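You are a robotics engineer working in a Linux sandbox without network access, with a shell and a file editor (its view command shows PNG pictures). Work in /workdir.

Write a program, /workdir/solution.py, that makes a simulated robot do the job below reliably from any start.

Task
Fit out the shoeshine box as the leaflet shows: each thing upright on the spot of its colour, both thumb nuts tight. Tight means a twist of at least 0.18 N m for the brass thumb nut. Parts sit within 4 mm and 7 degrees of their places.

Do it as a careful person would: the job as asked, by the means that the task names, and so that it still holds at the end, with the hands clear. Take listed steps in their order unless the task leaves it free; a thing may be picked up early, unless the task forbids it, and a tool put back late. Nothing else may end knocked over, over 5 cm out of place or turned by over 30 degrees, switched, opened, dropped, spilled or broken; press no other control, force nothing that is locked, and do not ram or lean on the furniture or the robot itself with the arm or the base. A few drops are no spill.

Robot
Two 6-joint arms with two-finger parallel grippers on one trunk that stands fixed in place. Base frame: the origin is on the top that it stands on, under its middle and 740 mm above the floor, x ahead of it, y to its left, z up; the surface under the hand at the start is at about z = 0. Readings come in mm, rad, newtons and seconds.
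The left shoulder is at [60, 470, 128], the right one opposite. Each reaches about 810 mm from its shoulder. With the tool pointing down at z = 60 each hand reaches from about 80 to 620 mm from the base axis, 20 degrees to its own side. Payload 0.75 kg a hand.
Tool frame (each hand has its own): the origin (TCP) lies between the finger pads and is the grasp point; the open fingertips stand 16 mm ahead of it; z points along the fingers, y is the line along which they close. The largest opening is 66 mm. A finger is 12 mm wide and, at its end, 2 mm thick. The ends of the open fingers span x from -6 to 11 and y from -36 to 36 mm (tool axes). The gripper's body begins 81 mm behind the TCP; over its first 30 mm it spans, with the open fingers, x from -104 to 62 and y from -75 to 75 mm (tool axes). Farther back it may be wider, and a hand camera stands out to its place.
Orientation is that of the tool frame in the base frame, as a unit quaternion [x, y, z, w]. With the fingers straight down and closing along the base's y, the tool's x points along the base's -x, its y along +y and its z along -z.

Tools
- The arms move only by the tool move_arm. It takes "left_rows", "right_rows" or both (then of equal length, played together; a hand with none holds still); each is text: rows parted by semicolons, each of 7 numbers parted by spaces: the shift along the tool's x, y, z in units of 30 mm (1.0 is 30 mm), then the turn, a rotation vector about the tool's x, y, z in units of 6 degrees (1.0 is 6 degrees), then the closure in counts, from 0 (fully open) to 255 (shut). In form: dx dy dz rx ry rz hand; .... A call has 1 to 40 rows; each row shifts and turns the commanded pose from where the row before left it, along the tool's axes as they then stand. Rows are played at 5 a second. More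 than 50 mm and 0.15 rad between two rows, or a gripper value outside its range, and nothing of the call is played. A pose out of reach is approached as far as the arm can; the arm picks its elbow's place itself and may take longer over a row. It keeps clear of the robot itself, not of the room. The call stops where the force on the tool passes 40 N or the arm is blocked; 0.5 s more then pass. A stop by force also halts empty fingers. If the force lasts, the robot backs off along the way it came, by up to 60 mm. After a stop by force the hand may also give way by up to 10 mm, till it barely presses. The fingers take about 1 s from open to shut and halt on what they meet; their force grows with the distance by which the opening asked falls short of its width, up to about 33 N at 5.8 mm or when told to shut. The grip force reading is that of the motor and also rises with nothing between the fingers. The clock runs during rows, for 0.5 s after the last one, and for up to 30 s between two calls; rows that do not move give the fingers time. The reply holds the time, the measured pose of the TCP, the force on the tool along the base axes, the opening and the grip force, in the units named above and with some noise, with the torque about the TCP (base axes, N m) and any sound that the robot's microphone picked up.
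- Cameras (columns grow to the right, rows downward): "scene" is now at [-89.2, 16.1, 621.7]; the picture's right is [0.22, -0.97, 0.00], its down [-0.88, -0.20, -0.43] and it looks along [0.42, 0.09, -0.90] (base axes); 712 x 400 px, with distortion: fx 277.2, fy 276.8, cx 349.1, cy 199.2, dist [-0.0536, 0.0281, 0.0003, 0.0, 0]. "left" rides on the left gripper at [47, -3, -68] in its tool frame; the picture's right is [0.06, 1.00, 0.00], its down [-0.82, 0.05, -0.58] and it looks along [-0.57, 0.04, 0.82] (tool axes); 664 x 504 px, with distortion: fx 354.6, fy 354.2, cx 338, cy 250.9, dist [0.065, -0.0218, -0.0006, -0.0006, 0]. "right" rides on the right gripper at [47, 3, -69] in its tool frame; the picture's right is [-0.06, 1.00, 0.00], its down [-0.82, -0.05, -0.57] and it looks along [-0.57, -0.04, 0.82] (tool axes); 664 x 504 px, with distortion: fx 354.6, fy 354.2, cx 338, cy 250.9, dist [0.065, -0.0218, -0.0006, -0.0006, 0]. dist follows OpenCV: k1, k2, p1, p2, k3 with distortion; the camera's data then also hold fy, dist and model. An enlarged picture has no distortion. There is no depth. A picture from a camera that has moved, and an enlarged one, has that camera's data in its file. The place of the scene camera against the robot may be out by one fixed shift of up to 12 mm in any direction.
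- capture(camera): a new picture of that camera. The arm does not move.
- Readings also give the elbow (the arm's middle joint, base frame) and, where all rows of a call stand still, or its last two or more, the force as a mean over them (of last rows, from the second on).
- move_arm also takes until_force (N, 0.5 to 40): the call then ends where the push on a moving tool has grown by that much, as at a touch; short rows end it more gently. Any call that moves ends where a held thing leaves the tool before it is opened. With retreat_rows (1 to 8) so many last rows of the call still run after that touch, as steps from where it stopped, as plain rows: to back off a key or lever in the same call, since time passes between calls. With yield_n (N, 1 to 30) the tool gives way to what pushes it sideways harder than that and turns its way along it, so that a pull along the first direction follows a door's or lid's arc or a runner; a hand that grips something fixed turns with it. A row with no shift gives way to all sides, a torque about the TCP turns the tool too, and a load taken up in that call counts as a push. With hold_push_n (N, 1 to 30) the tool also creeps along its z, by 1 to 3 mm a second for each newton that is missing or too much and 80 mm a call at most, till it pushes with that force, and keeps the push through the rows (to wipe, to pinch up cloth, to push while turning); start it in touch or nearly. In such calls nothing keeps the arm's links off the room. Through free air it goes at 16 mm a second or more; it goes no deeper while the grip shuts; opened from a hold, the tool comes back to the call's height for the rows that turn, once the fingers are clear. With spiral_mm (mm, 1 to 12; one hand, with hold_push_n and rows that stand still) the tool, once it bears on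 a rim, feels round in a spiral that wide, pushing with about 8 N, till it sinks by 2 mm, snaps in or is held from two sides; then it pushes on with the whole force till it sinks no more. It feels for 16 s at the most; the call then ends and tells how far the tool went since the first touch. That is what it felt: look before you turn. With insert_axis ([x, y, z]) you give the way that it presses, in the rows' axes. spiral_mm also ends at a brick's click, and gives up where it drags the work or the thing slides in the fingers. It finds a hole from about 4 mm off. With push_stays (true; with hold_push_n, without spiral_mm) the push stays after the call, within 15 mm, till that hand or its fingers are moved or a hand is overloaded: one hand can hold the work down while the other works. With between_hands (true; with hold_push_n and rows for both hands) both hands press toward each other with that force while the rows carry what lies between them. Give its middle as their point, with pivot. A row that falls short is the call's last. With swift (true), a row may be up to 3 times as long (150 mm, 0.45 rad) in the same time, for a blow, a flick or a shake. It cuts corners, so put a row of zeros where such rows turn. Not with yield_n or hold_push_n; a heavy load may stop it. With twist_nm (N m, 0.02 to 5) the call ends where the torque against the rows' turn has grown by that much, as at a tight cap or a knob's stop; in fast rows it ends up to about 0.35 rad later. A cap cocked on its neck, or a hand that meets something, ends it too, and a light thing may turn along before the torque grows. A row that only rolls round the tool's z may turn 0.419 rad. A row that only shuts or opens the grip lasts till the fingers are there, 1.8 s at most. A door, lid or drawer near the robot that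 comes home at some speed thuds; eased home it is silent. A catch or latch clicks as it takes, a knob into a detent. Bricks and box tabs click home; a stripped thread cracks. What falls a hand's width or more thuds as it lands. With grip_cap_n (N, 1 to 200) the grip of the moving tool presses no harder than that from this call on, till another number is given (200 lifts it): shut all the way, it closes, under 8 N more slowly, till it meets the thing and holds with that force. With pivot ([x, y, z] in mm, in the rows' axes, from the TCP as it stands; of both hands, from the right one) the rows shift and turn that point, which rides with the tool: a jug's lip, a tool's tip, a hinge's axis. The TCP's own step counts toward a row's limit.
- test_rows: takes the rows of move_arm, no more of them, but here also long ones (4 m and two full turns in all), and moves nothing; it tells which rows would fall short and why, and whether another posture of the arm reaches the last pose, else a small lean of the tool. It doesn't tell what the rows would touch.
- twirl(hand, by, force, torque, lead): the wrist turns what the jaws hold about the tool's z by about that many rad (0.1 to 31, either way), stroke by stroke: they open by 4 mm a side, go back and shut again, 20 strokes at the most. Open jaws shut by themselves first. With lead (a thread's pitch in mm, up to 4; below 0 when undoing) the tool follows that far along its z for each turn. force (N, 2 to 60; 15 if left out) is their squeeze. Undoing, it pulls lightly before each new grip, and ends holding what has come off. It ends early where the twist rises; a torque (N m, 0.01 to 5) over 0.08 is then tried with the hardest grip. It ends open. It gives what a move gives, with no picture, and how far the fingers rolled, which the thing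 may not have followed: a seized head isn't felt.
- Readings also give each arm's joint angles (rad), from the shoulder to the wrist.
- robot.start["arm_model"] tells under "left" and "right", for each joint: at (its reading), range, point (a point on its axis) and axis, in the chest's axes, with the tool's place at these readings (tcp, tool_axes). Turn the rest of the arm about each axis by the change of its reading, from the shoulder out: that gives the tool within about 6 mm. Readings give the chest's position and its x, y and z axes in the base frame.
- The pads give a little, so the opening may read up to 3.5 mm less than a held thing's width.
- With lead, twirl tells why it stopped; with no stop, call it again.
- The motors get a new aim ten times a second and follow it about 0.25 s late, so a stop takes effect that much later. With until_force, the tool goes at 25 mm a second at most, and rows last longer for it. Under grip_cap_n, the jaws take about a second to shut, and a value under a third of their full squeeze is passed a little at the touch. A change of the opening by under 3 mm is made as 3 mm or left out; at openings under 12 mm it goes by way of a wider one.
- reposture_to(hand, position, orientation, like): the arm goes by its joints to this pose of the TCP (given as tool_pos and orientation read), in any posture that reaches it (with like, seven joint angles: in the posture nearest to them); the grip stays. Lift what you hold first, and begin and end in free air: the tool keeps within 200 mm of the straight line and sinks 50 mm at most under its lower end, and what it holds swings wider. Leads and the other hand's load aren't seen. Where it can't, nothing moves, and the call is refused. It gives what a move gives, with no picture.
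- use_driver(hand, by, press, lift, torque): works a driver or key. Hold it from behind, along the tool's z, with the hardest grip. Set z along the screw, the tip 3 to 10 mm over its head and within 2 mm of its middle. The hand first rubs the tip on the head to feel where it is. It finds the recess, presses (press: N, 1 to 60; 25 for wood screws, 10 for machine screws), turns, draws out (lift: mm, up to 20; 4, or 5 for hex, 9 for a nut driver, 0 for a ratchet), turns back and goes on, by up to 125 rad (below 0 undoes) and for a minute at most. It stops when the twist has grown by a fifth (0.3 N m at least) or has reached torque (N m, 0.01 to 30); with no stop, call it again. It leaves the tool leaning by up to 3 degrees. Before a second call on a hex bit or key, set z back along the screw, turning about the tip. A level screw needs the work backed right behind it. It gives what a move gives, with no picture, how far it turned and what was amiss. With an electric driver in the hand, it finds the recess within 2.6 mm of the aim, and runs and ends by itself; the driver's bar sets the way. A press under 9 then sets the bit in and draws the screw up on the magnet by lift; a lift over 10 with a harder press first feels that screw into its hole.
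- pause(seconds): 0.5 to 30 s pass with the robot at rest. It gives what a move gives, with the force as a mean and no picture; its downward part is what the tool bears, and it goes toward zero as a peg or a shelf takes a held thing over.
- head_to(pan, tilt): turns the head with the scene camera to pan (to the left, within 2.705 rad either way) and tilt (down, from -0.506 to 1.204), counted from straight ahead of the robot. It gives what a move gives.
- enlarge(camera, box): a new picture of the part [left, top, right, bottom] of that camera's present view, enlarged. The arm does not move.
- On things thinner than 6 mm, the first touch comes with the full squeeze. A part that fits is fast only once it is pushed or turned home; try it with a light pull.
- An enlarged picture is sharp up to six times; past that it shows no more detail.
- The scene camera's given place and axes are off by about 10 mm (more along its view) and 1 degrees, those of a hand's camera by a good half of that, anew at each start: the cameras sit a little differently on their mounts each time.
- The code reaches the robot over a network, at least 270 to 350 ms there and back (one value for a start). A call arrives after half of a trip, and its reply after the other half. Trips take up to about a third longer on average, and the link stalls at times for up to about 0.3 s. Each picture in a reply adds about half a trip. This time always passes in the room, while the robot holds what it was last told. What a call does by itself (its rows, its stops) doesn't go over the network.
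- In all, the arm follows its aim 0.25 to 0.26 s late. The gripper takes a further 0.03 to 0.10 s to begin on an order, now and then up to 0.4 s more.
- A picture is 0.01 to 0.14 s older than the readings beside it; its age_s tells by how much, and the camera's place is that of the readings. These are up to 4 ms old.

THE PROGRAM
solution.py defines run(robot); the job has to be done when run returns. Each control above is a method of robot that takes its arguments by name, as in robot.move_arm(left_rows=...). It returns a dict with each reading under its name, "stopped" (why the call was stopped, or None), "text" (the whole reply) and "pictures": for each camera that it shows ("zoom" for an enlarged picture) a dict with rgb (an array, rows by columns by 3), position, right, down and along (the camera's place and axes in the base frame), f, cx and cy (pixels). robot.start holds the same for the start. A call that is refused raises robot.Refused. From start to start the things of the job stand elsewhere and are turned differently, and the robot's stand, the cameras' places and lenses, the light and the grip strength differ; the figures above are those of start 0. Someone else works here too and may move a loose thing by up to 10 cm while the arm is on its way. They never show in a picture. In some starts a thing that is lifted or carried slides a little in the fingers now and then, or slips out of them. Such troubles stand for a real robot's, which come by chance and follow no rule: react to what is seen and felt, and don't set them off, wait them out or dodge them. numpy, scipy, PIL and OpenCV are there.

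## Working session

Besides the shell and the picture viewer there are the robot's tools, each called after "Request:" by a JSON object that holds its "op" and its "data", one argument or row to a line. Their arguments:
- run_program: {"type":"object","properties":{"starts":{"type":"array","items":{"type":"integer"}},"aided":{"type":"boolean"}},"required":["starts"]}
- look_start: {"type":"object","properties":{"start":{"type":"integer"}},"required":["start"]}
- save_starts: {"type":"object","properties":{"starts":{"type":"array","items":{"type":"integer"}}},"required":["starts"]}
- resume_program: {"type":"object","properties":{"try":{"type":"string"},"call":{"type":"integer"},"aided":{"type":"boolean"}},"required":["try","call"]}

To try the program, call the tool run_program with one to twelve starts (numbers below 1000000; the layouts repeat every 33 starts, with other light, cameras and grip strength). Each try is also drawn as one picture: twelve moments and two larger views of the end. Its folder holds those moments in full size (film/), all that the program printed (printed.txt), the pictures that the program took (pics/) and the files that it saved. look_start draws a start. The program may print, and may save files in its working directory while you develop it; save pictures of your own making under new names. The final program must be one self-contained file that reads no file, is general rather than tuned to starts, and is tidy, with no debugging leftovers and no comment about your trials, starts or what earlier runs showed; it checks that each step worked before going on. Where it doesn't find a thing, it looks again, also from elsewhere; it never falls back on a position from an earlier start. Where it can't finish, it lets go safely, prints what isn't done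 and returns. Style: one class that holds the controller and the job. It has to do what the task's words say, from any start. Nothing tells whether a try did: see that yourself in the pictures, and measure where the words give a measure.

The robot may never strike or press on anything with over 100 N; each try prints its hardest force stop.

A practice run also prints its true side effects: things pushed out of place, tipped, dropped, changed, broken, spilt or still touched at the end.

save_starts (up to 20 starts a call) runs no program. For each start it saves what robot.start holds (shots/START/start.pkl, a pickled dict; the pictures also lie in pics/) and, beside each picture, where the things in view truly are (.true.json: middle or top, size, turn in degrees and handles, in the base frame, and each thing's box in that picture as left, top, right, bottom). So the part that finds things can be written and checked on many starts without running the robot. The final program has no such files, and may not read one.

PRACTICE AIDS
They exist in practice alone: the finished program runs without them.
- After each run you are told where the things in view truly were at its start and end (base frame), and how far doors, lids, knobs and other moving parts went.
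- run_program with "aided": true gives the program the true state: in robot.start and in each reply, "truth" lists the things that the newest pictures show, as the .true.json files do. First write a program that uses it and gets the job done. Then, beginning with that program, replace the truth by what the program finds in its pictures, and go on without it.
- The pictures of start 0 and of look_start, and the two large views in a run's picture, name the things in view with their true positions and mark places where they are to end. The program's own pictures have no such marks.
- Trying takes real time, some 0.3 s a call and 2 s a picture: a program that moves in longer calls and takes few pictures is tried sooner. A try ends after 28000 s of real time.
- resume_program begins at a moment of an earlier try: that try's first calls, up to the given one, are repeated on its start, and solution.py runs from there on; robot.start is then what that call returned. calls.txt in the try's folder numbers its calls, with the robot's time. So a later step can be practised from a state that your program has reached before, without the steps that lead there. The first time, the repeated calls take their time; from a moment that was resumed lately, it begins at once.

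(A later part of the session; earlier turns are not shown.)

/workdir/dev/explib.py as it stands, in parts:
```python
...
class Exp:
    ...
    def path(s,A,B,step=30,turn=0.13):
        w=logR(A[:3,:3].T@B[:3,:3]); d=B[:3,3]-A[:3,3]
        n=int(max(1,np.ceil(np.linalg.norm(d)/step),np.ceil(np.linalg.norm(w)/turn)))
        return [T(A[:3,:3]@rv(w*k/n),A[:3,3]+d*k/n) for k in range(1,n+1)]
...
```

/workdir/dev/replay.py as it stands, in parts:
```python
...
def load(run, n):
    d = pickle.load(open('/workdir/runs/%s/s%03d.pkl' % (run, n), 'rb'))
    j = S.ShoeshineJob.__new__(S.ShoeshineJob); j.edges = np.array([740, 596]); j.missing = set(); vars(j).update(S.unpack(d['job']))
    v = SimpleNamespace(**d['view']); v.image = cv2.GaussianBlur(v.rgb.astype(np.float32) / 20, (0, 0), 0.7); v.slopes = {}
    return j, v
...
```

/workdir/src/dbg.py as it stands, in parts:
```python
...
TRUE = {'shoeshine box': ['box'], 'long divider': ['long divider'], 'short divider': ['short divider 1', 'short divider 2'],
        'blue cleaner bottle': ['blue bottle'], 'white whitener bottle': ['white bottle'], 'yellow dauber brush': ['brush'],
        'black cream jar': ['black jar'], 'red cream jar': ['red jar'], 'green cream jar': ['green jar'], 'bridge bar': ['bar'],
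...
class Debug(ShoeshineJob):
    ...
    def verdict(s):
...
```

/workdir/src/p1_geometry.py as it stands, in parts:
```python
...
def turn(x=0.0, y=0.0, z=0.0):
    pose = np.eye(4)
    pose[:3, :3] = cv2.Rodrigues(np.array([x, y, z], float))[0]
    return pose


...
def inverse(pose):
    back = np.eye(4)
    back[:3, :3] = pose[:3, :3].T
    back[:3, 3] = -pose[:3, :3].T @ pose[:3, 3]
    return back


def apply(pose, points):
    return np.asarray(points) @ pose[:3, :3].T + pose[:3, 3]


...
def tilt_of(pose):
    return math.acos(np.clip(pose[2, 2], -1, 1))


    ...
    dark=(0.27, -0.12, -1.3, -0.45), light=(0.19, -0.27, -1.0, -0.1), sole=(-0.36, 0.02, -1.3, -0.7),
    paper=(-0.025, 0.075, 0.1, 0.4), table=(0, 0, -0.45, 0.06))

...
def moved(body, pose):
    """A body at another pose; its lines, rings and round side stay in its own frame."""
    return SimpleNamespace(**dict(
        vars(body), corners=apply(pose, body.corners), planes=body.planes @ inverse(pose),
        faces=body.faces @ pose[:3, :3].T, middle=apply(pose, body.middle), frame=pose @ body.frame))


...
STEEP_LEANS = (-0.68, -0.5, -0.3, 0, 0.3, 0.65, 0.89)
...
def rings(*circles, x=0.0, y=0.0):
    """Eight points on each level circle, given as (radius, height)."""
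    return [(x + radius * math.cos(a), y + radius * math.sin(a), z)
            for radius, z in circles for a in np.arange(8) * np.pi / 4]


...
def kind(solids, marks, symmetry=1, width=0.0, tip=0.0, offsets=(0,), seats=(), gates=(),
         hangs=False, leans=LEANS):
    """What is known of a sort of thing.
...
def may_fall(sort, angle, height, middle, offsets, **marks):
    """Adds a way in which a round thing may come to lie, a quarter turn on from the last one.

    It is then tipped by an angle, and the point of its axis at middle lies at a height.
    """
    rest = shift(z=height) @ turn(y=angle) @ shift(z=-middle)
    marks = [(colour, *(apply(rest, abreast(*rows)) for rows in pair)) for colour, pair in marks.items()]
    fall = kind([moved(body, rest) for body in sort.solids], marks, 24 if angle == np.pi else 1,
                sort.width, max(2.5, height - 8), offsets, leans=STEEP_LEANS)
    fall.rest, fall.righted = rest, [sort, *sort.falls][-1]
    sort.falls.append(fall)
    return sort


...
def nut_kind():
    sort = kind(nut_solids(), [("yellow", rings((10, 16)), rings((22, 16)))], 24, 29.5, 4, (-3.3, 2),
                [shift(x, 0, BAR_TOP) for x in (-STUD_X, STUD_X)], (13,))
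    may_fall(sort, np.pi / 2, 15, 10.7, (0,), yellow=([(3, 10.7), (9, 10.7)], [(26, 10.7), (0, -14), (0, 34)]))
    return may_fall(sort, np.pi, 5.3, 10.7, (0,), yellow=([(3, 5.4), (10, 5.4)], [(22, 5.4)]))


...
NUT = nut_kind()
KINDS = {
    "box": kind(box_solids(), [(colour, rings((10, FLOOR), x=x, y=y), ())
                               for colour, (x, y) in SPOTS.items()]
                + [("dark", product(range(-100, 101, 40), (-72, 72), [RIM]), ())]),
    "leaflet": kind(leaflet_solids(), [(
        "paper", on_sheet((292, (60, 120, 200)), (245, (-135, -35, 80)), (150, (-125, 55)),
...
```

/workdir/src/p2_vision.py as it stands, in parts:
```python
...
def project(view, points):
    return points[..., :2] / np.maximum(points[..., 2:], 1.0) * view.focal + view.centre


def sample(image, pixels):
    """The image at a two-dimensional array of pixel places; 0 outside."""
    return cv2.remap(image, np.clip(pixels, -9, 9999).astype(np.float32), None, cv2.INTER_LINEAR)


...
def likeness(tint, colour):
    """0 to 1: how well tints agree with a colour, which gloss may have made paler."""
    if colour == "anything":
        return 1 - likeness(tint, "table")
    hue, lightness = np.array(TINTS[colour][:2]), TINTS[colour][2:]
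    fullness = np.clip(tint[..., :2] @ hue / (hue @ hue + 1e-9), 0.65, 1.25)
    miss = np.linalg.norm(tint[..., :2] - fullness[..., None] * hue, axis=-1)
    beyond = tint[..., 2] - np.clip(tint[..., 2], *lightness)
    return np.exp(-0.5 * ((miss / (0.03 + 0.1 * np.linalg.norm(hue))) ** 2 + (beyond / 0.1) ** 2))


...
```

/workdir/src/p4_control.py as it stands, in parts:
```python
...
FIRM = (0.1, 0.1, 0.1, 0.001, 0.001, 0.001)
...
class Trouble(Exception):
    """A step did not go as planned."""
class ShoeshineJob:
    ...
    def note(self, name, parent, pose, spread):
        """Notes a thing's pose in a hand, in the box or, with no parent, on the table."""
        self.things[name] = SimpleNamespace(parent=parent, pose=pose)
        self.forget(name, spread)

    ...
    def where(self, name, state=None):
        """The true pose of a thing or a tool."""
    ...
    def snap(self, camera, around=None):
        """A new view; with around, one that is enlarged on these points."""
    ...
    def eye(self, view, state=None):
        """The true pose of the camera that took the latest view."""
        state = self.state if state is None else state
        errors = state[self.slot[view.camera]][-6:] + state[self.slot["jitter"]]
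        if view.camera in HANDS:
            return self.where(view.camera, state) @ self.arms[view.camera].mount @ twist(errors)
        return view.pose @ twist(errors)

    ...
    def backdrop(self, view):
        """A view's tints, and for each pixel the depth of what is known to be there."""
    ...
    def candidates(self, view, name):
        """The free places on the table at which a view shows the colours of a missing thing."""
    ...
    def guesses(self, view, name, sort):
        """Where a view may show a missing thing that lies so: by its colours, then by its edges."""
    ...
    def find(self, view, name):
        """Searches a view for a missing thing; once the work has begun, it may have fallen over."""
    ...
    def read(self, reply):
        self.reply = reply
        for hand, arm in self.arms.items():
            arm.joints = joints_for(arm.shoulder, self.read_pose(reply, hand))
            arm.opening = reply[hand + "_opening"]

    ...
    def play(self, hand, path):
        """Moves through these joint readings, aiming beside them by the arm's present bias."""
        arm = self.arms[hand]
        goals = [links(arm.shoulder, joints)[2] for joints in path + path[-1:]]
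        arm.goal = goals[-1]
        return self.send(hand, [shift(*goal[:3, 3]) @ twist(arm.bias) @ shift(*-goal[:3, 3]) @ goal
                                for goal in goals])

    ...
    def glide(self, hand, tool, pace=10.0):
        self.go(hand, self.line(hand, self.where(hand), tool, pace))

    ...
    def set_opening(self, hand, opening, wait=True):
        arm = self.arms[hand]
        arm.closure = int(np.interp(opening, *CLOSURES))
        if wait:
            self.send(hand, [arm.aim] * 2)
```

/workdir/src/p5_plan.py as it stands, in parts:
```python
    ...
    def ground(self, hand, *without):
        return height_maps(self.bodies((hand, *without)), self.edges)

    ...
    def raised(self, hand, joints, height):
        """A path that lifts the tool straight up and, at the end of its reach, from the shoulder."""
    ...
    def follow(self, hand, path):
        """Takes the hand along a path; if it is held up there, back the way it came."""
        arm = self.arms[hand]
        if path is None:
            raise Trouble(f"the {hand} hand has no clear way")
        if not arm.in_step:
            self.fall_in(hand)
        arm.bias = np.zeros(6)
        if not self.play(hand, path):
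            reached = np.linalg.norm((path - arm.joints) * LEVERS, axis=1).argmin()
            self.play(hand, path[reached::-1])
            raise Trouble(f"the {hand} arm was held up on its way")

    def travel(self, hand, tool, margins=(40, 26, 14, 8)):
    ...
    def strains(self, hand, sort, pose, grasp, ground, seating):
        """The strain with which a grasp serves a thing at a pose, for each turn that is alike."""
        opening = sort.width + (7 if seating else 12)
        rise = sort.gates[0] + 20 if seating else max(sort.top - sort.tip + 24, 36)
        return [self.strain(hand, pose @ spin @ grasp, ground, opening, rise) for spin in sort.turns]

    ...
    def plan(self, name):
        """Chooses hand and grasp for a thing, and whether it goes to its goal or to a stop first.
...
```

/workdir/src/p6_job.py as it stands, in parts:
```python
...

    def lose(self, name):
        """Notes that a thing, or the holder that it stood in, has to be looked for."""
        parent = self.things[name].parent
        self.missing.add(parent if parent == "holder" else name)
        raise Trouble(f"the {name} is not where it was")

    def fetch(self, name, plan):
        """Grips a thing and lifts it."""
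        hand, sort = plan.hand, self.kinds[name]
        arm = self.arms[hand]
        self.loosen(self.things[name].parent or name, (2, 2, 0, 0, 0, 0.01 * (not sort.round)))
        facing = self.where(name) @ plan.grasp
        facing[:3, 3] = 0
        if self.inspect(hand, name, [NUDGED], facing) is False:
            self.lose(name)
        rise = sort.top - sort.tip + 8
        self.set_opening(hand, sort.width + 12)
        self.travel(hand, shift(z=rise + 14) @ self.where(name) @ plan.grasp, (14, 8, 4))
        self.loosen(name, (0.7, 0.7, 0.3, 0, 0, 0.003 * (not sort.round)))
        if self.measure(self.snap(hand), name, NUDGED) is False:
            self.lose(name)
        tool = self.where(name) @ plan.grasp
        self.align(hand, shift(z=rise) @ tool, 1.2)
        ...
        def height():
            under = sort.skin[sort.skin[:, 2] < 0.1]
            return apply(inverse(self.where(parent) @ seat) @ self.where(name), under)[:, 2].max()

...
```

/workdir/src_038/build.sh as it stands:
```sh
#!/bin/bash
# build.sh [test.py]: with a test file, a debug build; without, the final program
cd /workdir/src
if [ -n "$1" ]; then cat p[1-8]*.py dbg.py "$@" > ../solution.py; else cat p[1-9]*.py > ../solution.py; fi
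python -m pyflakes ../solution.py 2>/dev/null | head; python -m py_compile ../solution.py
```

View /workdir/tmp/a.png

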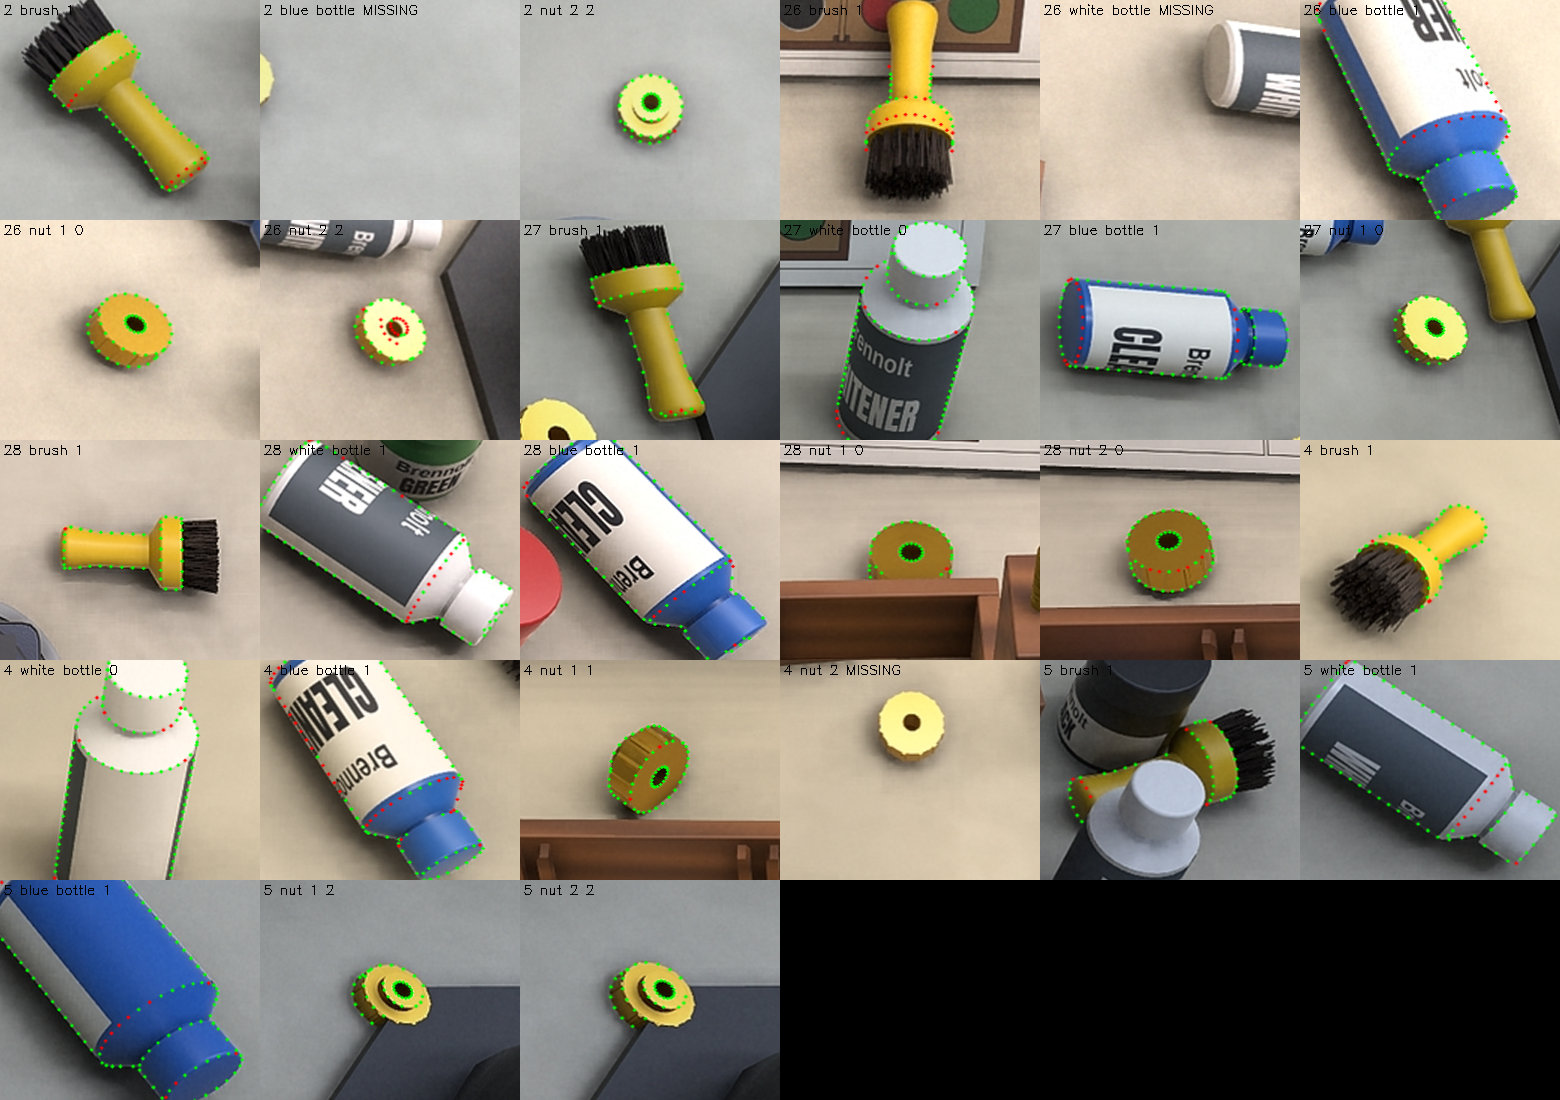

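```bash
cd /workdir && cat > tmp/q.py <<'EOF'
import sys; sys.path.insert(0,'/workdir/dev')
from replay import *
import glob
for run,n,name in (('039_start26',173,'nut 2'),('039_start4',163,'nut 2'),('039_start2',152,'nut 2'),('039_start27',161,'nut 1'),('039_start26',110,'white bottle')):
  last=int(sorted(glob.glob(f'/workdir/runs/{run}/s*.pkl'))[-1][-7:-4])
  for k in (n,last):
    j,v=load(run,k); j.zoom=lambda *a: v; j.missing={name}
    tint,depth=j.backdrop(v)
    for sort in [KINDS[name]]+KINDS[name].falls:
        j.kinds[name]=sort; c=j.candidates(v,name); print(run,k,name,' '.join('%.2f@%d,%d' % (a, *P[:2, 3]) for a, P in c))
    j.kinds[name]=KINDS[name]
    if 'nut' in name:
        px=project(v,apply(inverse(j.eye(v))@j.where(name),rings((10,16)))); print(sample(tint,px[None])[0].round(2).tolist(), sample(v.rgb,px[None])[0][:3].tolist())
EOF
python tmp/q.py
```

```text
039_start26 173 nut 2 
039_start26 173 nut 2 0.58@64,-320 0.58@64,-320 0.38@60,-320 0.38@60,-320 0.31@72,-316
039_start26 173 nut 2 0.52@76,-320
[[-0.07000000029802322, -0.1599999964237213, 0.12999999523162842], [-0.07000000029802322, -0.17000000178813934, 0.11999999731779099], [-0.07999999821186066, -0.20999999344348907, 0.10999999940395355], [-0.07999999821186066, -0.27000001072883606, 0.09000000357627869], [-0.07999999821186066, -0.27000001072883606, 0.10000000149011612], [-0.07000000029802322, -0.2800000011920929, 0.10000000149011612], [-0.07000000029802322, -0.23000000417232513, 0.10999999940395355], [-0.07000000029802322, -0.1899999976158142, 0.10999999940395355]] [[255, 255, 196], [255, 254, 193], [255, 255, 187]]
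039_start26 214 nut 2 0.72@452,-128 0.31@68,-320
039_start26 214 nut 2 0.97@456,-120 0.97@456,-120 0.90@464,-128 0.90@464,-128 0.61@68,-316
039_start26 214 nut 2 0.94@464,-128 0.39@64,-324
[[-0.07999999821186066, -0.25, 0.10000000149011612], [-0.07000000029802322, -0.23999999463558197, 0.05000000074505806], [-0.07000000029802322, -0.25999999046325684, 0.07999999821186066], [-0.07000000029802322, -0.3199999928474426, 0.07999999821186066], [-0.07000000029802322, -0.28999999165534973, 0.05000000074505806], [-0.05000000074505806, -0.23999999463558197, 0.03999999910593033], [-0.05999999865889549, -0.23999999463558197, 0.05000000074505806], [-0.07000000029802322, -0.25, 0.09000000357627869]] [[255, 255, 178], [250, 248, 177], [254, 254, 179]]
039_start4 163 nut 2 
039_start4 163 nut 2 0.32@148,-44 0.32@148,-44
039_start4 163 nut 2 0.51@132,-56
[[-0.029999999329447746, -0.4000000059604645, 0.09000000357627869], [-0.03999999910593033, -0.3799999952316284, 0.09000000357627869], [-0.03999999910593033, -0.2800000011920929, 0.10000000149011612], [-0.05000000074505806, -0.25999999046325684, 0.14000000059604645], [-0.05999999865889549, -0.27000001072883606, 0.14000000059604645], [-0.05999999865889549, -0.2800000011920929, 0.14000000059604645], [-0.05000000074505806, -0.3100000023841858, 0.11999999731779099], [-0.03999999910593033, -0.3700000047683716, 0.09000000357627869]] [[255, 244, 139], [254, 244, 141], [255, 248, 162]]
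039_start4 203 nut 2 0.72@348,-436 0.35@332,-404 0.34@140,-52
039_start4 203 nut 2 0.95@340,-428 0.95@340,-428 0.95@352,-440 0.95@352,-440 0.68@456,72
039_start4 203 nut 2 0.92@352,-440 0.52@448,80 0.43@152,-56 0.33@320,-412 0.33@444,252
[[-0.009999999776482582, -0.47999998927116394, 0.09000000357627869], [-0.019999999552965164, -0.4099999964237213, 0.11999999731779099], [-0.019999999552965164, -0.3400000035762787, 0.07999999821186066], [-0.009999999776482582, -0.3400000035762787, 0.05999999865889549], [-0.05000000074505806, -0.3400000035762787, 0.14000000059604645], [-0.05000000074505806, -0.3700000047683716, 0.15000000596046448], [-0.029999999329447746, -0.38999998569488525, 0.10999999940395355], [-0.019999999552965164, -0.44999998807907104, 0.07999999821186066]] [[255, 236, 122], [255, 240, 133], [252, 238, 145]]
039_start2 152 nut 2 0.58@108,-28
039_start2 152 nut 2 0.83@100,-28 0.83@100,-28 0.77@104,-28 0.77@104,-28
039_start2 152 nut 2 0.80@100,-28
[[-0.0, -0.0, 0.019999999552965164], [0.0, 0.0, -0.0], [0.0, 0.0, -0.019999999552965164], [0.009999999776482582, 0.009999999776482582, -0.019999999552965164], [-0.0, -0.0, 0.0], [0.0, -0.0, 0.019999999552965164], [-0.0, -0.0, 0.019999999552965164], [-0.0, 0.0, 0.019999999552965164]] [[194, 195, 192], [190, 190, 188], [186, 186, 183]]
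039_start2 195 nut 2 0.93@268,-196 0.89@408,-260 0.74@376,-276 0.51@108,-28
039_start2 195 nut 2 1.00@380,-276 1.00@380,-276 1.00@384,-272 1.00@384,-272 0.99@416,-260
039_start2 195 nut 2 1.00@380,-280 1.00@424,-264 0.98@276,-200 0.82@104,-28
[[-0.0, 0.009999999776482582, 0.03999999910593033], [-0.0, 0.0, 0.019999999552965164], [0.0, 0.0, -0.009999999776482582], [-0.0, 0.0, -0.019999999552965164], [0.0, 0.0, 0.009999999776482582], [-0.0, 0.0, 0.03999999910593033], [-0.0, 0.0, 0.03999999910593033], [-0.009999999776482582, -0.0, 0.03999999910593033]] [[194, 195, 192], [189, 191, 187], [183, 183, 180]]
039_start27 161 nut 1 0.83@80,-308 0.82@100,-352 0.60@140,-360
039_start27 161 nut 1 0.98@108,-352 0.98@108,-352 0.96@140,-364 0.96@140,-364 0.94@76,-308
039_start27 161 nut 1 0.98@152,-364 0.90@80,-308 0.76@100,-356 0.47@140,-332
[[0.03999999910593033, -0.5099999904632568, 0.2199999988079071], [0.05000000074505806, -0.5400000214576721, 0.20999999344348907], [0.05000000074505806, -0.550000011920929, 0.20000000298023224], [0.05000000074505806, -0.550000011920929, 0.20000000298023224], [0.05000000074505806, -0.5400000214576721, 0.20999999344348907], [0.029999999329447746, -0.5, 0.23000000417232513], [0.029999999329447746, -0.47999998927116394, 0.23999999463558197], [0.029999999329447746, -0.49000000953674316, 0.23000000417232513]] [[250, 244, 139], [250, 241, 134], [249, 238, 131]]
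039_start27 210 nut 1 0.89@80,-304 0.83@428,108 0.78@100,-352 0.70@140,-352
039_start27 210 nut 1 0.99@108,-352 0.99@108,-352 0.99@136,-360 0.99@136,-360 0.99@144,-356
039_start27 210 nut 1 1.00@148,-352 0.94@80,-308 0.93@96,-352 0.89@428,112
[[0.03999999910593033, -0.5, 0.20000000298023224], [0.05999999865889549, -0.550000011920929, 0.15000000596046448], [0.05000000074505806, -0.550000011920929, 0.18000000715255737], [0.05000000074505806, -0.5099999904632568, 0.20000000298023224], [0.029999999329447746, -0.4399999976158142, 0.20000000298023224], [0.029999999329447746, -0.4000000059604645, 0.20999999344348907], [0.03999999910593033, -0.4099999964237213, 0.20000000298023224], [0.03999999910593033, -0.44999998807907104, 0.2199999988079071]] [[248, 242, 140], [244, 233, 128], [246, 235, 127]]
039_start26 110 white bottle 0.39@104,-316
039_start26 110 white bottle 0.79@132,-316 0.63@136,-316 0.55@132,-260 0.51@132,-300 0.49@128,-280
039_start26 214 white bottle 0.49@200,644 0.49@708,-292 0.49@556,636 0.49@104,-316 0.48@648,-284
039_start26 214 white bottle 0.87@136,-316 0.70@336,-492 0.64@136,-316 0.62@708,-332 0.58@336,-504
```

```bash
cd /workdir/src && python - <<'EOF'
def sub(path, pairs):
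    s = open(path).read()
    for a, b in pairs:
        assert s.count(a) == 1, (path, a, s.count(a))
        s = s.replace(a, b)
    open(path, 'w').write(s)
sub('p1_geometry.py', [
("    paper=(-0.025, 0.075, 0.1, 0.4), table=(0, 0, -0.45, 0.06))", "    paper=(-0.025, 0.075, 0.1, 0.4), table=(0, 0, -0.45, 0.06), glare=(-0.04, -0.33, 0.05, 0.4))"),
("""    fall = kind([moved(body, rest) for body in sort.solids], marks, 24 if angle == np.pi else 1,
                sort.width, max(2.5, height - 8), offsets, leans=STEEP_LEANS)
""", """    fall = kind([moved(body, rest) for body in sort.solids], marks or sort.marks, 1 if marks else 24,
                sort.width, max(2.5, height - 8), offsets, leans=STEEP_LEANS)
"""),
("    It is then tipped by an angle, and the point of its axis at middle lies at a height.\n",
 "    It is then tipped by an angle, and the point of its axis at middle lies at a height. With no\n    marks of its own, it stands on its head and looks much as before.\n"),
("[(\"yellow\", rings((10, 16)), rings((22, 16)))]", "[(\"brass\", rings((10, 16)), rings((22, 16)))]"),
("(0,), yellow=([(3, 10.7), (9, 10.7)], [(26, 10.7), (0, -14), (0, 34)]))", "(0,),\n             brass=([(3, 10.7), (9, 10.7)], [(26, 10.7), (0, -14), (0, 34)]))"),
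("10.7, (0,), yellow=([(3, 5.4), (10, 5.4)], [(22, 5.4)]))", "10.7, (0,))"),
])
sub('p2_vision.py', [
("""        return 1 - likeness(tint, "table")
""", """        return 1 - likeness(tint, "table")
    if colour == "brass":
        return np.maximum(likeness(tint, "yellow"), likeness(tint, "glare"))
"""),
])
EOF
./build.sh t3.py; cd ..; python dev/fall_find.py 039_start{2,26,27,28,4,5} | grep nut; tmp/sec.sh 038_start24 625 650; ls dev; cat > tmp/q.py <<'EOF'
import sys; sys.path.insert(0,'/workdir/dev')
from replay import *
for n in (634,636,639):
    j,v=load('038_start24',n); j.zoom=lambda *a: v; j.find_in_seats=lambda *a: False
    for name in ('nut 1','nut 2'):
        if name in j.done: continue
        if name not in j.handled: continue
        j.missing={name}
        for sort in [NUT]+NUT.falls: print(n,v.camera,name,[round(g.merit,2) for g in j.guesses(v,name,sort)])
EOF
python tmp/q.py
```

```text
2 nut 2: 1.52 | - | 1.65 -> 2 0.9s
26 nut 1: 1.98 | - | 1.74 -> 0 0.9s
26 nut 2: 1.72 | - | 1.49 -> 0 1.0s
27 nut 1: 1.83 | - | 1.57 -> 0 0.9s
28 nut 1: 1.87 | 1.65/1.63 | 1.65 -> 0 0.9s
28 nut 2: 1.88 | 1.65/1.59 | 1.75 -> 0 1.0s
4 nut 1: - | 1.50/1.81/1.63/1.87 | - -> 1 1.0s
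4 nut 2: 1.94 | - | 1.74 -> 0 0.9s
5 nut 1: 1.47 | 1.65/1.60 | 1.64 -> 1 0.9s
5 nut 2: 1.97 | 1.59 | 1.81 -> 0 1.0s
TROUBLE 625 the left arm was held up on its way
RECOVER 625
 626 opening 6.0 -> 6.0 force 0.2
 628 opening 66.0 -> 65.8 force 0.0
 633 scene seeks nut 1: 0.98@156,48
 634 scene sees nut 1: True 0.83 n70 s0.3 OFF -4.4 -0.1 0.0
== 634 t1561 PLAN nut 1 left cost 0.6 direct True grasp [0.1 -0.3 19.8 | 109.6 142.8 -0.0]
 636 left sees nut 1: True 0.85 n57 s2.0 [1.1 2.4 -0.4 | 0.0 -0.0 0.0] // 0.86 n58 s1.6 [1.1 2.5 -0.3 | 0.0 -0.0 -1.0] OFF -3.3 2.1 -0.0
 637 opening 41.5 -> 41.9 force 0.1
 639 left sees nut 1: False 0.56 n79 s3.9 [0.2 -0.1 -1.5 | 0.1 0.0 0.0] // 0.60 n78 s3.8 [0.2 -0.0 -1.5 | 0.1 0.0 0.0] OFF -3.3 2.1 -0.0
TROUBLE 639 the nut 1 is not where it was
RECOVER 639
 640 opening 47.9 -> 48.9 force 0.0
 642 opening 66.0 -> 65.8 force 0.1
 646 scene seeks nut 1: 0.98@156,48
 647 scene sees nut 1: True 0.86 n70 s0.3 OFF -4.4 -0.1 0.0
== 647 t1593 PLAN nut 2 right cost 2.0 direct False grasp [-2.3 -0.6 21.0 | -22.2 168.9 1.9]
 649 right sees nut 2: True 0.92 n61 s0.5 OFF -1.8 2.3 0.0
 650 opening 41.5 -> 41.9 force 0.0
ba.py
cal21.pkl
cal21.py
carve.npz
carve.py
colstat.py
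d1.py
d2.py
dims.py
dims2.py
e1.py
e2.py
e3.py
e4.py
explib.py
fall_find.py
findtest.py
fit1.pkl
fit1.py
fit2.pkl
fit2.py
fit3.pkl
fit3.py
fit4.py
fitf.py
gaps.py
guard.py
id1.py
kin.py
mkset.py
models.py
plan_all.py
replay.py
roundstat.py
roundstat2.py
roundtest.py
set.pkl
shufstat.py
slides.py
topdown.py
vis.py
wallplane.py
walltest.py
wallview.py
634 scene nut 1 [np.float64(1.73)]
634 scene nut 1 []
634 scene nut 1 [np.float64(1.83)]
636 left nut 1 [np.float64(1.77)]
636 left nut 1 []
636 left nut 1 [np.float64(1.9)]
639 left nut 1 []
639 left nut 1 []
639 left nut 1 [np.float64(1.83)]
```

```bash
cd /workdir/src && python - <<'EOF'
def sub(path, pairs):
    s = open(path).read()
    for a, b in pairs:
        assert s.count(a) == 1, (path, a, s.count(a))
        s = s.replace(a, b)
    open(path, 'w').write(s)
s = open('p6_job.py').read()
s = s.replace("self.lose(name)", "self.lose(hand, name)")
open('p6_job.py', 'w').write(s)
sub('p6_job.py', [
("""    def lose(self, name):
        \"\"\"Notes that a thing, or the holder that it stood in, has to be looked for.\"\"\"
        parent = self.things[name].parent
        self.missing.add(parent if parent == "holder" else name)
""", """    def lose(self, hand, name):
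        \"\"\"Notes that a thing, or the holder that it stood in, has to be looked for.\"\"\"
        parent = self.things[name].parent
        self.missing.add(parent if parent == "holder" else name)
        if name in self.handled and self.kinds[name].falls + [self.kinds[name].righted] != [None]:
            self.find(self.snap(hand), name)
"""),
("self.kinds[name].falls + [self.kinds[name].righted] != [None]", "KINDS[name].falls"),
])
sub('p5_plan.py', [
("""            self.play(hand, path[reached::-1])
            raise Trouble(f"the {hand} arm was held up on its way")
""", """            reason = self.reply["stopped"] or "out of reach"
            self.play(hand, path[reached::-1])
            raise Trouble(f"the {hand} arm stopped on its way: {reason}")
"""),
])
EOF
cat > t11.py <<'EOF'
class Dropper(Debug):
    spoiled = set()
    def to_do(s): return [n for n in ('brush', 'white bottle', 'blue bottle', 'green jar') if n not in s.done]
    def bring(s, hand, places):
        arm = s.arms[hand]; name = arm.held
        if name not in s.spoiled:
            s.spoiled.add(name); s.play(hand, s.raised(hand, arm.joints, 45)[1:])
            if 'jar' in name:
                with suppress(Trouble): s.glide(hand, s.where(hand) @ turn(y=0.75 if np.pi - tilt_of(s.where(hand)) > 0.3 else -0.75))
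            s.set_opening(hand, arm.opening + 5, wait=False); s.play(hand, s.raised(hand, arm.joints, 60)[1:]); s.set_opening(hand, 0)
            raise Trouble('DROPPED ' + name)
        return super().bring(hand, places)
def run(robot):
    j = Dropper(robot); j.run(); j.verdict()
EOF
./build.sh t11.py; cd ..; cat > tmp/q.py <<'EOF'
import sys; sys.path.insert(0,'/workdir/dev')
from replay import *
import time
for run,n,name in (('038_start24',634,'nut 1'),('039_start2',152,'nut 2'),('039_start4',145,'nut 1'),('039_start2',78,'brush'),('039_start28',85,'brush'),('039_start28',107,'white bottle'),('039_start27',139,'blue bottle'),('039_start5',104,'white bottle'),('039_start5',127,'blue bottle'),('039_start4',124,'blue bottle'),('039_start4',81,'brush')):
    j,v=load(run,n); j.zoom=lambda *a: v; j.find_in_seats=lambda *a: False; j.missing={name}; j.find(v,name); out=[]
    for k in range(6):
        if not j.kinds[name].righted: break
        t=time.time(); p=j.plan(name)
        if p.cost==np.inf: out.append('FAIL'); break
        tool=j.where(name)@p.grasp; sort=j.kinds[name]; g=p.grasp
        if p.rights: sort=sort.righted; g=inverse(p.into)@g
        gr=j.ground(p.hand,name)
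        c,pose=min(((st+c,seat@sp) for _,seat,c in p.places for sp,st in zip(sort.turns,j.strains(p.hand,sort,seat,g,gr,False))),key=lambda x:x[0])
        out.append('%s %s c%.1f lean %d->%d @%d,%d (%.0fs)'%(p.hand[0],'R' if p.rights else 'via',p.cost,np.degrees(np.pi-tilt_of(tool)),np.degrees(np.pi-tilt_of(pose@g)),*pose[:2,3],time.time()-t))
        j.kinds[name]=sort; j.note(name,None,pose,FIRM)
    print(run,name,' | '.join(out),flush=True)
EOF
python tmp/q.py
```

```text
038_start24 nut 1 l R c3.3 lean 38->51 @110,-60 (3s) | r R c3.8 lean 38->51 @110,-60 (1s)
039_start2 nut 2 r R c2.7 lean 38->51 @170,-100 (3s) | r via c4.3 lean 0->0 @170,-100 (1s) | l R c2.7 lean 50->39 @110,120 (1s)
039_start4 nut 1 l via c5.0 lean 0->0 @110,180 (1s) | l R c2.8 lean 50->39 @110,40 (1s)
039_start2 brush r via c4.5 lean 0->0 @130,0 (2s) | r R c3.1 lean 37->60 @330,-140 (2s)
039_start28 brush r via c5.4 lean 17->17 @110,-120 (2s) | l R c3.0 lean 37->60 @110,140 (2s)
039_start28 white bottle r via c6.3 lean 17->17 @110,60 (3s) | l R c2.5 lean 37->52 @110,180 (2s)
039_start27 blue bottle r via c3.7 lean 0->0 @110,-180 (3s) | r R c2.5 lean 37->52 @130,-240 (2s)
039_start5 white bottle r via c3.8 lean 0->0 @150,-60 (4s) | r R c2.5 lean 50->39 @110,-100 (4s)
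039_start5 blue bottle r via c3.7 lean 0->0 @210,-60 (4s) | l R c2.6 lean 37->52 @270,100 (4s)
039_start4 blue bottle r R c3.9 lean 37->52 @250,-180 (3s)
039_start4 brush r R c3.0 lean 38->59 @110,40 (2s)
```

Request:
{"op": "run_program", "data": {
  "starts": [2,26,27,28,4,5],
  "aided": true
}}

```text
start 2: the program ran to its end; ended at 1215 s after 552 calls; force stops 0; side effects: none; picture: runs/040_start2/film.png
truly, at the start (base frame, mm): shoeshine box middle [385.0, 55.0, 74.0], turned -80.0 degrees; long divider middle [314.0, 349.0, 34.0], turned -74.0 degrees; short divider middle [247.0, 330.0, 34.0], turned -74.0 degrees; short divider middle [281.0, 339.0, 34.0], turned -74.0 degrees; blue cleaner bottle middle [122.0, -158.0, 48.0], turned -90.0 degrees; white whitener bottle middle [356.0, -337.0, 48.0], turned 99.0 degrees; yellow dauber brush middle [461.0, -219.0, 39.0], turned 177.0 degrees; black cream jar middle [234.0, -260.0, 28.0], turned -53.0 degrees; red cream jar middle [431.0, -359.0, 28.0], turned 109.0 degrees; green cream jar middle [184.0, -385.0, 28.0], turned -28.0 degrees; bridge bar middle [207.0, 52.0, 12.0], turned -77.0 degrees; green footrest middle [439.0, 355.0, 11.0], turned -118.0 degrees; brass thumb nut middle [112.0, -77.0, 8.0], turned -154.0 degrees; brass thumb nut middle [251.0, -153.0, 8.0], turned -119.0 degrees; leaflet middle [636.0, -8.0, 133.0], turned -90.0 degrees; wooden divider holder middle [281.0, 339.0, 13.0], turned -74.0 degrees
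truly, at the end (base frame, mm): shoeshine box middle [385.0, 55.0, 74.0], turned -80.0 degrees; long divider middle [314.0, 349.0, 34.0], turned -74.0 degrees; short divider middle [247.0, 330.0, 34.0], turned -74.0 degrees; short divider middle [281.0, 339.0, 34.0], turned -74.0 degrees; blue cleaner bottle middle [404.0, 140.0, 59.0], turned 4.0 degrees; white whitener bottle middle [419.0, 61.0, 59.0], turned -95.0 degrees; yellow dauber brush middle [433.0, -16.0, 50.0], turned -66.0 degrees; black cream jar middle [234.0, -260.0, 28.0], turned -53.0 degrees; red cream jar middle [515.0, -309.0, 28.0], turned 113.0 degrees; green cream jar middle [364.0, -31.0, 39.0], turned -57.0 degrees; bridge bar middle [207.0, 52.0, 12.0], turned -77.0 degrees; green footrest middle [439.0, 355.0, 11.0], turned -118.0 degrees; brass thumb nut middle [112.0, -76.0, 8.0], turned -155.0 degrees; brass thumb nut middle [251.0, -153.0, 8.0], turned -119.0 degrees; wooden divider holder middle [281.0, 339.0, 13.0], turned -74.0 degrees
Setback: DROPPED brush
Setback: DROPPED white bottle
Setback: DROPPED blue bottle
Setback: DROPPED green jar
The box is fitted out.

start 26: the program ran to its end; ended at 421 s after 212 calls; force stops 0; side effects: none; picture: runs/040_start26/film.png
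truly, at the start (base frame, mm): shoeshine box middle [282.0, -21.0, 74.0], turned -88.0 degrees; long divider middle [188.0, 270.0, 34.0], turned -75.0 degrees; short divider middle [121.0, 252.0, 34.0], turned -75.0 degrees; short divider middle [155.0, 261.0, 34.0], turned -75.0 degrees; blue cleaner bottle middle [423.0, -483.0, 48.0], turned 46.0 degrees; white whitener bottle middle [141.0, -237.0, 48.0], turned -98.0 degrees; yellow dauber brush middle [402.0, -119.0, 39.0], turned -173.0 degrees; black cream jar middle [228.0, -497.0, 28.0], turned -121.0 degrees; red cream jar middle [285.0, -281.0, 28.0], turned 112.0 degrees; green cream jar middle [432.0, -269.0, 28.0], turned -103.0 degrees; bridge bar middle [115.0, -41.0, 12.0], turned -106.0 degrees; green footrest middle [401.0, 247.0, 11.0], turned -90.0 degrees; brass thumb nut middle [71.0, -319.0, 8.0], turned -105.0 degrees; brass thumb nut middle [273.0, -409.0, 8.0], turned -127.0 degrees; leaflet middle [572.0, -22.0, 133.0], turned -90.0 degrees; wooden divider holder middle [155.0, 261.0, 13.0], turned -75.0 degrees
truly, at the end (base frame, mm): shoeshine box middle [282.0, -21.0, 74.0], turned -88.0 degrees; long divider middle [188.0, 270.0, 34.0], turned -75.0 degrees; short divider middle [121.0, 252.0, 34.0], turned -75.0 degrees; short divider middle [155.0, 261.0, 34.0], turned -75.0 degrees; blue cleaner bottle middle [423.0, -483.0, 48.0], turned 46.0 degrees; white whitener bottle middle [141.0, -237.0, 48.0], turned -98.0 degrees; yellow dauber brush middle [448.0, -128.0, 26.0], turned -138.0 degrees; black cream jar middle [228.0, -497.0, 28.0], turned -121.0 degrees; red cream jar middle [285.0, -281.0, 28.0], turned 112.0 degrees; green cream jar middle [432.0, -269.0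, 28.0], turned -103.0 degrees; bridge bar middle [115.0, -41.0, 12.0], turned -106.0 degrees; green footrest middle [401.0, 247.0, 11.0], turned -90.0 degrees; brass thumb nut middle [71.0, -319.0, 8.0], turned -105.0 degrees; brass thumb nut middle [273.0, -409.0, 8.0], turned -127.0 degrees; wooden divider holder middle [155.0, 261.0, 13.0], turned -75.0 degrees
Setback: DROPPED brush
Setback: the brush is not where it was
Setback: the brush is not where it was
Setback: the brush is not where it was
Setback: the brush is not where it was
Setback: the brush is not where it was
Setback: the brush is not where it was
Setback: the brush is not where it was
Setback: the brush is not where it was
Setback: the brush is not where it was
Not done: brush, white bottle, blue bottle, green jar

start 27: the program ran to its end; ended at 197 s after 91 calls; force stops 0; side effects: shine dauber is still touched; picture: runs/040_start27/film.png
truly, at the start (base frame, mm): shoeshine box middle [284.0, 18.0, 74.0], turned -95.0 degrees; long divider middle [291.0, 308.0, 34.0], turned -63.0 degrees; short divider middle [229.0, 276.0, 34.0], turned -63.0 degrees; short divider middle [260.0, 292.0, 34.0], turned -63.0 degrees; blue cleaner bottle middle [149.0, -172.0, 48.0], turned -90.0 degrees; white whitener bottle middle [418.0, -140.0, 48.0], turned -139.0 degrees; yellow dauber brush middle [211.0, -364.0, 39.0], turned -18.0 degrees; black cream jar middle [445.0, -290.0, 28.0], turned 8.0 degrees; red cream jar middle [296.0, -222.0, 28.0], turned 120.0 degrees; green cream jar middle [310.0, -314.0, 28.0], turned -90.0 degrees; bridge bar middle [146.0, 28.0, 12.0], turned -90.0 degrees; green footrest middle [420.0, 240.0, 11.0], turned 91.0 degrees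; brass thumb nut middle [80.0, -302.0, 8.0], turned 95.0 degrees; brass thumb nut middle [408.0, 27.0, 8.0], turned 66.0 degrees; wooden divider holder middle [260.0, 292.0, 13.0], turned -63.0 degrees
truly, at the end (base frame, mm): shoeshine box middle [284.0, 18.0, 74.0], turned -95.0 degrees; long divider middle [291.0, 308.0, 34.0], turned -63.0 degrees; short divider middle [229.0, 276.0, 34.0], turned -63.0 degrees; short divider middle [260.0, 292.0, 34.0], turned -63.0 degrees; blue cleaner bottle middle [149.0, -172.0, 48.0], turned -90.0 degrees; white whitener bottle middle [418.0, -140.0, 48.0], turned -139.0 degrees; yellow dauber brush middle [177.0, -387.0, 41.0], turned -19.0 degrees; black cream jar middle [445.0, -290.0, 28.0], turned 8.0 degrees; red cream jar middle [296.0, -222.0, 28.0], turned 120.0 degrees; green cream jar middle [310.0, -314.0, 28.0], turned -90.0 degrees; bridge bar middle [146.0, 28.0, 12.0], turned -90.0 degrees; green footrest middle [420.0, 240.0, 11.0], turned 91.0 degrees; brass thumb nut middle [80.0, -302.0, 8.0], turned 95.0 degrees; brass thumb nut middle [408.0, 27.0, 8.0], turned 66.0 degrees; wooden divider holder middle [260.0, 292.0, 13.0], turned -63.0 degrees
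Setback: DROPPED brush
Setback: no hand can bring the brush to its place
Setback: no hand can bring the brush to its place
Setback: no hand can bring the brush to its place
Setback: no hand can bring the brush to its place
Setback: no hand can bring the brush to its place
Setback: no hand can bring the brush to its place
Setback: no hand can bring the brush to its place
Setback: no hand can bring the brush to its place
Setback: no hand can bring the brush to its place
Not done: brush, white bottle, blue bottle, green jar

start 28: the program ran to its end; ended at 1120 s after 491 calls; force stops 0; side effects: none; picture: runs/040_start28/film.png
truly, at the start (base frame, mm): shoeshine box middle [349.0, 62.0, 74.0], turned -88.0 degrees; long divider middle [218.0, 299.0, 34.0], turned -105.0 degrees; short divider middle [151.0, 317.0, 34.0], turned -105.0 degrees; short divider middle [185.0, 308.0, 34.0], turned -105.0 degrees; blue cleaner bottle middle [319.0, -342.0, 48.0], turned -137.0 degrees; white whitener bottle middle [361.0, -150.0, 48.0], turned 92.0 degrees; yellow dauber brush middle [82.0, -173.0, 39.0], turned 69.0 degrees; black cream jar middle [566.0, -184.0, 28.0], turned -117.0 degrees; red cream jar middle [221.0, -299.0, 28.0], turned 139.0 degrees; green cream jar middle [364.0, -229.0, 28.0], turned -83.0 degrees; bridge bar middle [221.0, -15.0, 12.0], turned 84.0 degrees; green footrest middle [393.0, 379.0, 11.0], turned -54.0 degrees; brass thumb nut middle [485.0, 125.0, 8.0], turned 96.0 degrees; brass thumb nut middle [474.0, -20.0, 8.0], turned 100.0 degrees; wooden divider holder middle [185.0, 308.0, 13.0], turned -105.0 degrees; leaflet middle [620.0, 97.0, 133.0], turned -92.0 degrees
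truly, at the end (base frame, mm): shoeshine box middle [349.0, 62.0, 74.0], turned -88.0 degrees; long divider middle [218.0, 299.0, 34.0], turned -105.0 degrees; short divider middle [151.0, 317.0, 34.0], turned -105.0 degrees; short divider middle [185.0, 308.0, 34.0], turned -105.0 degrees; blue cleaner bottle middle [381.0, 143.0, 59.0], turned 10.0 degrees; white whitener bottle middle [384.0, 63.0, 59.0], turned -74.0 degrees; yellow dauber brush middle [387.0, -16.0, 50.0], turned -41.0 degrees; black cream jar middle [566.0, -184.0, 28.0], turned -117.0 degrees; red cream jar middle [221.0, -299.0, 28.0], turned 139.0 degrees; green cream jar middle [317.0, -20.0, 39.0], turned 70.0 degrees; bridge bar middle [221.0, -15.0, 12.0], turned 84.0 degrees; green footrest middle [393.0, 379.0, 11.0], turned -54.0 degrees; brass thumb nut middle [485.0, 125.0, 8.0], turned 96.0 degrees; brass thumb nut middle [474.0, -20.0, 8.0], turned 100.0 degrees; wooden divider holder middle [185.0, 308.0, 13.0], turned -105.0 degrees
Setback: DROPPED brush
Setback: DROPPED white bottle
Setback: DROPPED blue bottle
Setback: DROPPED green jar
The box is fitted out.

start 4: the program ran to its end; ended at 838 s after 390 calls; force stops 0; side effects: none; picture: runs/040_start4/film.png
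truly, at the start (base frame, mm): shoeshine box middle [337.0, 71.0, 74.0], turned -90.0 degrees; long divider middle [275.0, 374.0, 34.0], turned -90.0 degrees; short divider middle [205.0, 374.0, 34.0], turned -90.0 degrees; short divider middle [240.0, 374.0, 34.0], turned -90.0 degrees; blue cleaner bottle middle [335.0, -284.0, 48.0], turned -179.0 degrees; white whitener bottle middle [568.0, -121.0, 48.0], turned 87.0 degrees; yellow dauber brush middle [303.0, -357.0, 39.0], turned 116.0 degrees; black cream jar middle [166.0, -162.0, 28.0], turned -26.0 degrees; red cream jar middle [394.0, -180.0, 28.0], turned -56.0 degrees; green cream jar middle [309.0, -109.0, 28.0], turned 79.0 degrees; bridge bar middle [188.0, 109.0, 12.0], turned 96.0 degrees; green footrest middle [397.0, 320.0, 11.0], turned -150.0 degrees; brass thumb nut middle [479.0, 88.0, 8.0], turned -56.0 degrees; brass thumb nut middle [151.0, -66.0, 8.0], turned -16.0 degrees; wooden divider holder middle [240.0, 374.0, 13.0], turned -90.0 degrees; leaflet middle [628.0, 154.0, 133.0], turned -89.0 degrees
truly, at the end (base frame, mm): shoeshine box middle [337.0, 71.0, 74.0], turned -90.0 degrees; long divider middle [275.0, 374.0, 34.0], turned -90.0 degrees; short divider middle [205.0, 374.0, 34.0], turned -90.0 degrees; short divider middle [240.0, 374.0, 34.0], turned -90.0 degrees; blue cleaner bottle middle [372.0, 151.0, 59.0], turned 83.0 degrees; white whitener bottle middle [371.0, 72.0, 59.0], turned 74.0 degrees; yellow dauber brush middle [372.0, -7.0, 50.0], turned 138.0 degrees; black cream jar middle [166.0, -162.0, 28.0], turned -26.0 degrees; red cream jar middle [394.0, -180.0, 28.0], turned -56.0 degrees; green cream jar middle [303.0, -7.0, 39.0], turned -9.0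 degrees; bridge bar middle [188.0, 109.0, 12.0], turned 96.0 degrees; green footrest middle [397.0, 320.0, 11.0], turned -150.0 degrees; brass thumb nut middle [479.0, 88.0, 8.0], turned -56.0 degrees; brass thumb nut middle [120.0, 20.0, 8.0], turned -14.0 degrees; wooden divider holder middle [240.0, 374.0, 13.0], turned -90.0 degrees
Setback: DROPPED brush
Setback: DROPPED white bottle
Setback: DROPPED blue bottle
Setback: DROPPED green jar
The box is fitted out.

start 5: the program ran to its end; ended at 252 s after 110 calls; force stops 0; side effects: none; picture: runs/040_start5/film.png
truly, at the start (base frame, mm): shoeshine box middle [354.0, -89.0, 74.0], turned 92.0 degrees; long divider middle [301.0, 318.0, 34.0], turned -90.0 degrees; short divider middle [231.0, 318.0, 34.0], turned -90.0 degrees; short divider middle [266.0, 318.0, 34.0], turned -90.0 degrees; blue cleaner bottle middle [557.0, -444.0, 48.0], turned -55.0 degrees; white whitener bottle middle [322.0, -275.0, 48.0], turned -89.0 degrees; yellow dauber brush middle [365.0, -415.0, 39.0], turned 121.0 degrees; black cream jar middle [420.0, -305.0, 28.0], turned 170.0 degrees; red cream jar middle [181.0, -161.0, 28.0], turned 69.0 degrees; green cream jar middle [90.0, -241.0, 28.0], turned -88.0 degrees; bridge bar middle [158.0, 97.0, 12.0], turned -124.0 degrees; green footrest middle [416.0, 120.0, 11.0], turned -9.0 degrees; brass thumb nut middle [187.0, -251.0, 8.0], turned 77.0 degrees; brass thumb nut middle [137.0, -356.0, 8.0], turned -125.0 degrees; leaflet middle [628.0, 45.0, 133.0], turned -92.0 degrees; wooden divider holder middle [266.0, 318.0, 13.0], turned -90.0 degrees
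truly, at the end (base frame, mm): shoeshine box middle [354.0, -89.0, 74.0], turned 92.0 degrees; long divider middle [301.0, 318.0, 34.0], turned -90.0 degrees; short divider middle [231.0, 318.0, 34.0], turned -90.0 degrees; short divider middle [266.0, 318.0, 34.0], turned -90.0 degrees; blue cleaner bottle middle [557.0, -444.0, 48.0], turned -55.0 degrees; white whitener bottle middle [322.0, -275.0, 48.0], turned -89.0 degrees; yellow dauber brush middle [234.0, 51.0, 15.0], turned 156.0 degrees; black cream jar middle [420.0, -305.0, 28.0], turned 170.0 degrees; red cream jar middle [181.0, -161.0, 28.0], turned 69.0 degrees; green cream jar middle [90.0, -241.0, 28.0], turned -88.0 degrees; bridge bar middle [158.0, 97.0, 12.0], turned -124.0 degrees; green footrest middle [416.0, 120.0, 11.0], turned -9.0 degrees; brass thumb nut middle [187.0, -251.0, 8.0], turned 77.0 degrees; brass thumb nut middle [137.0, -356.0, 8.0], turned -125.0 degrees; wooden divider holder middle [266.0, 318.0, 13.0], turned -90.0 degrees
Setback: DROPPED brush
Setback: no hand can bring the brush to its place
Setback: no hand can bring the brush to its place
Setback: no hand can bring the brush to its place
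Setback: no hand can bring the brush to its place
Setback: no hand can bring the brush to its place
Setback: no hand can bring the brush to its place
Setback: no hand can bring the brush to its place
Setback: no hand can bring the brush to its place
Not done: brush, white bottle, blue bottle, green jar
```

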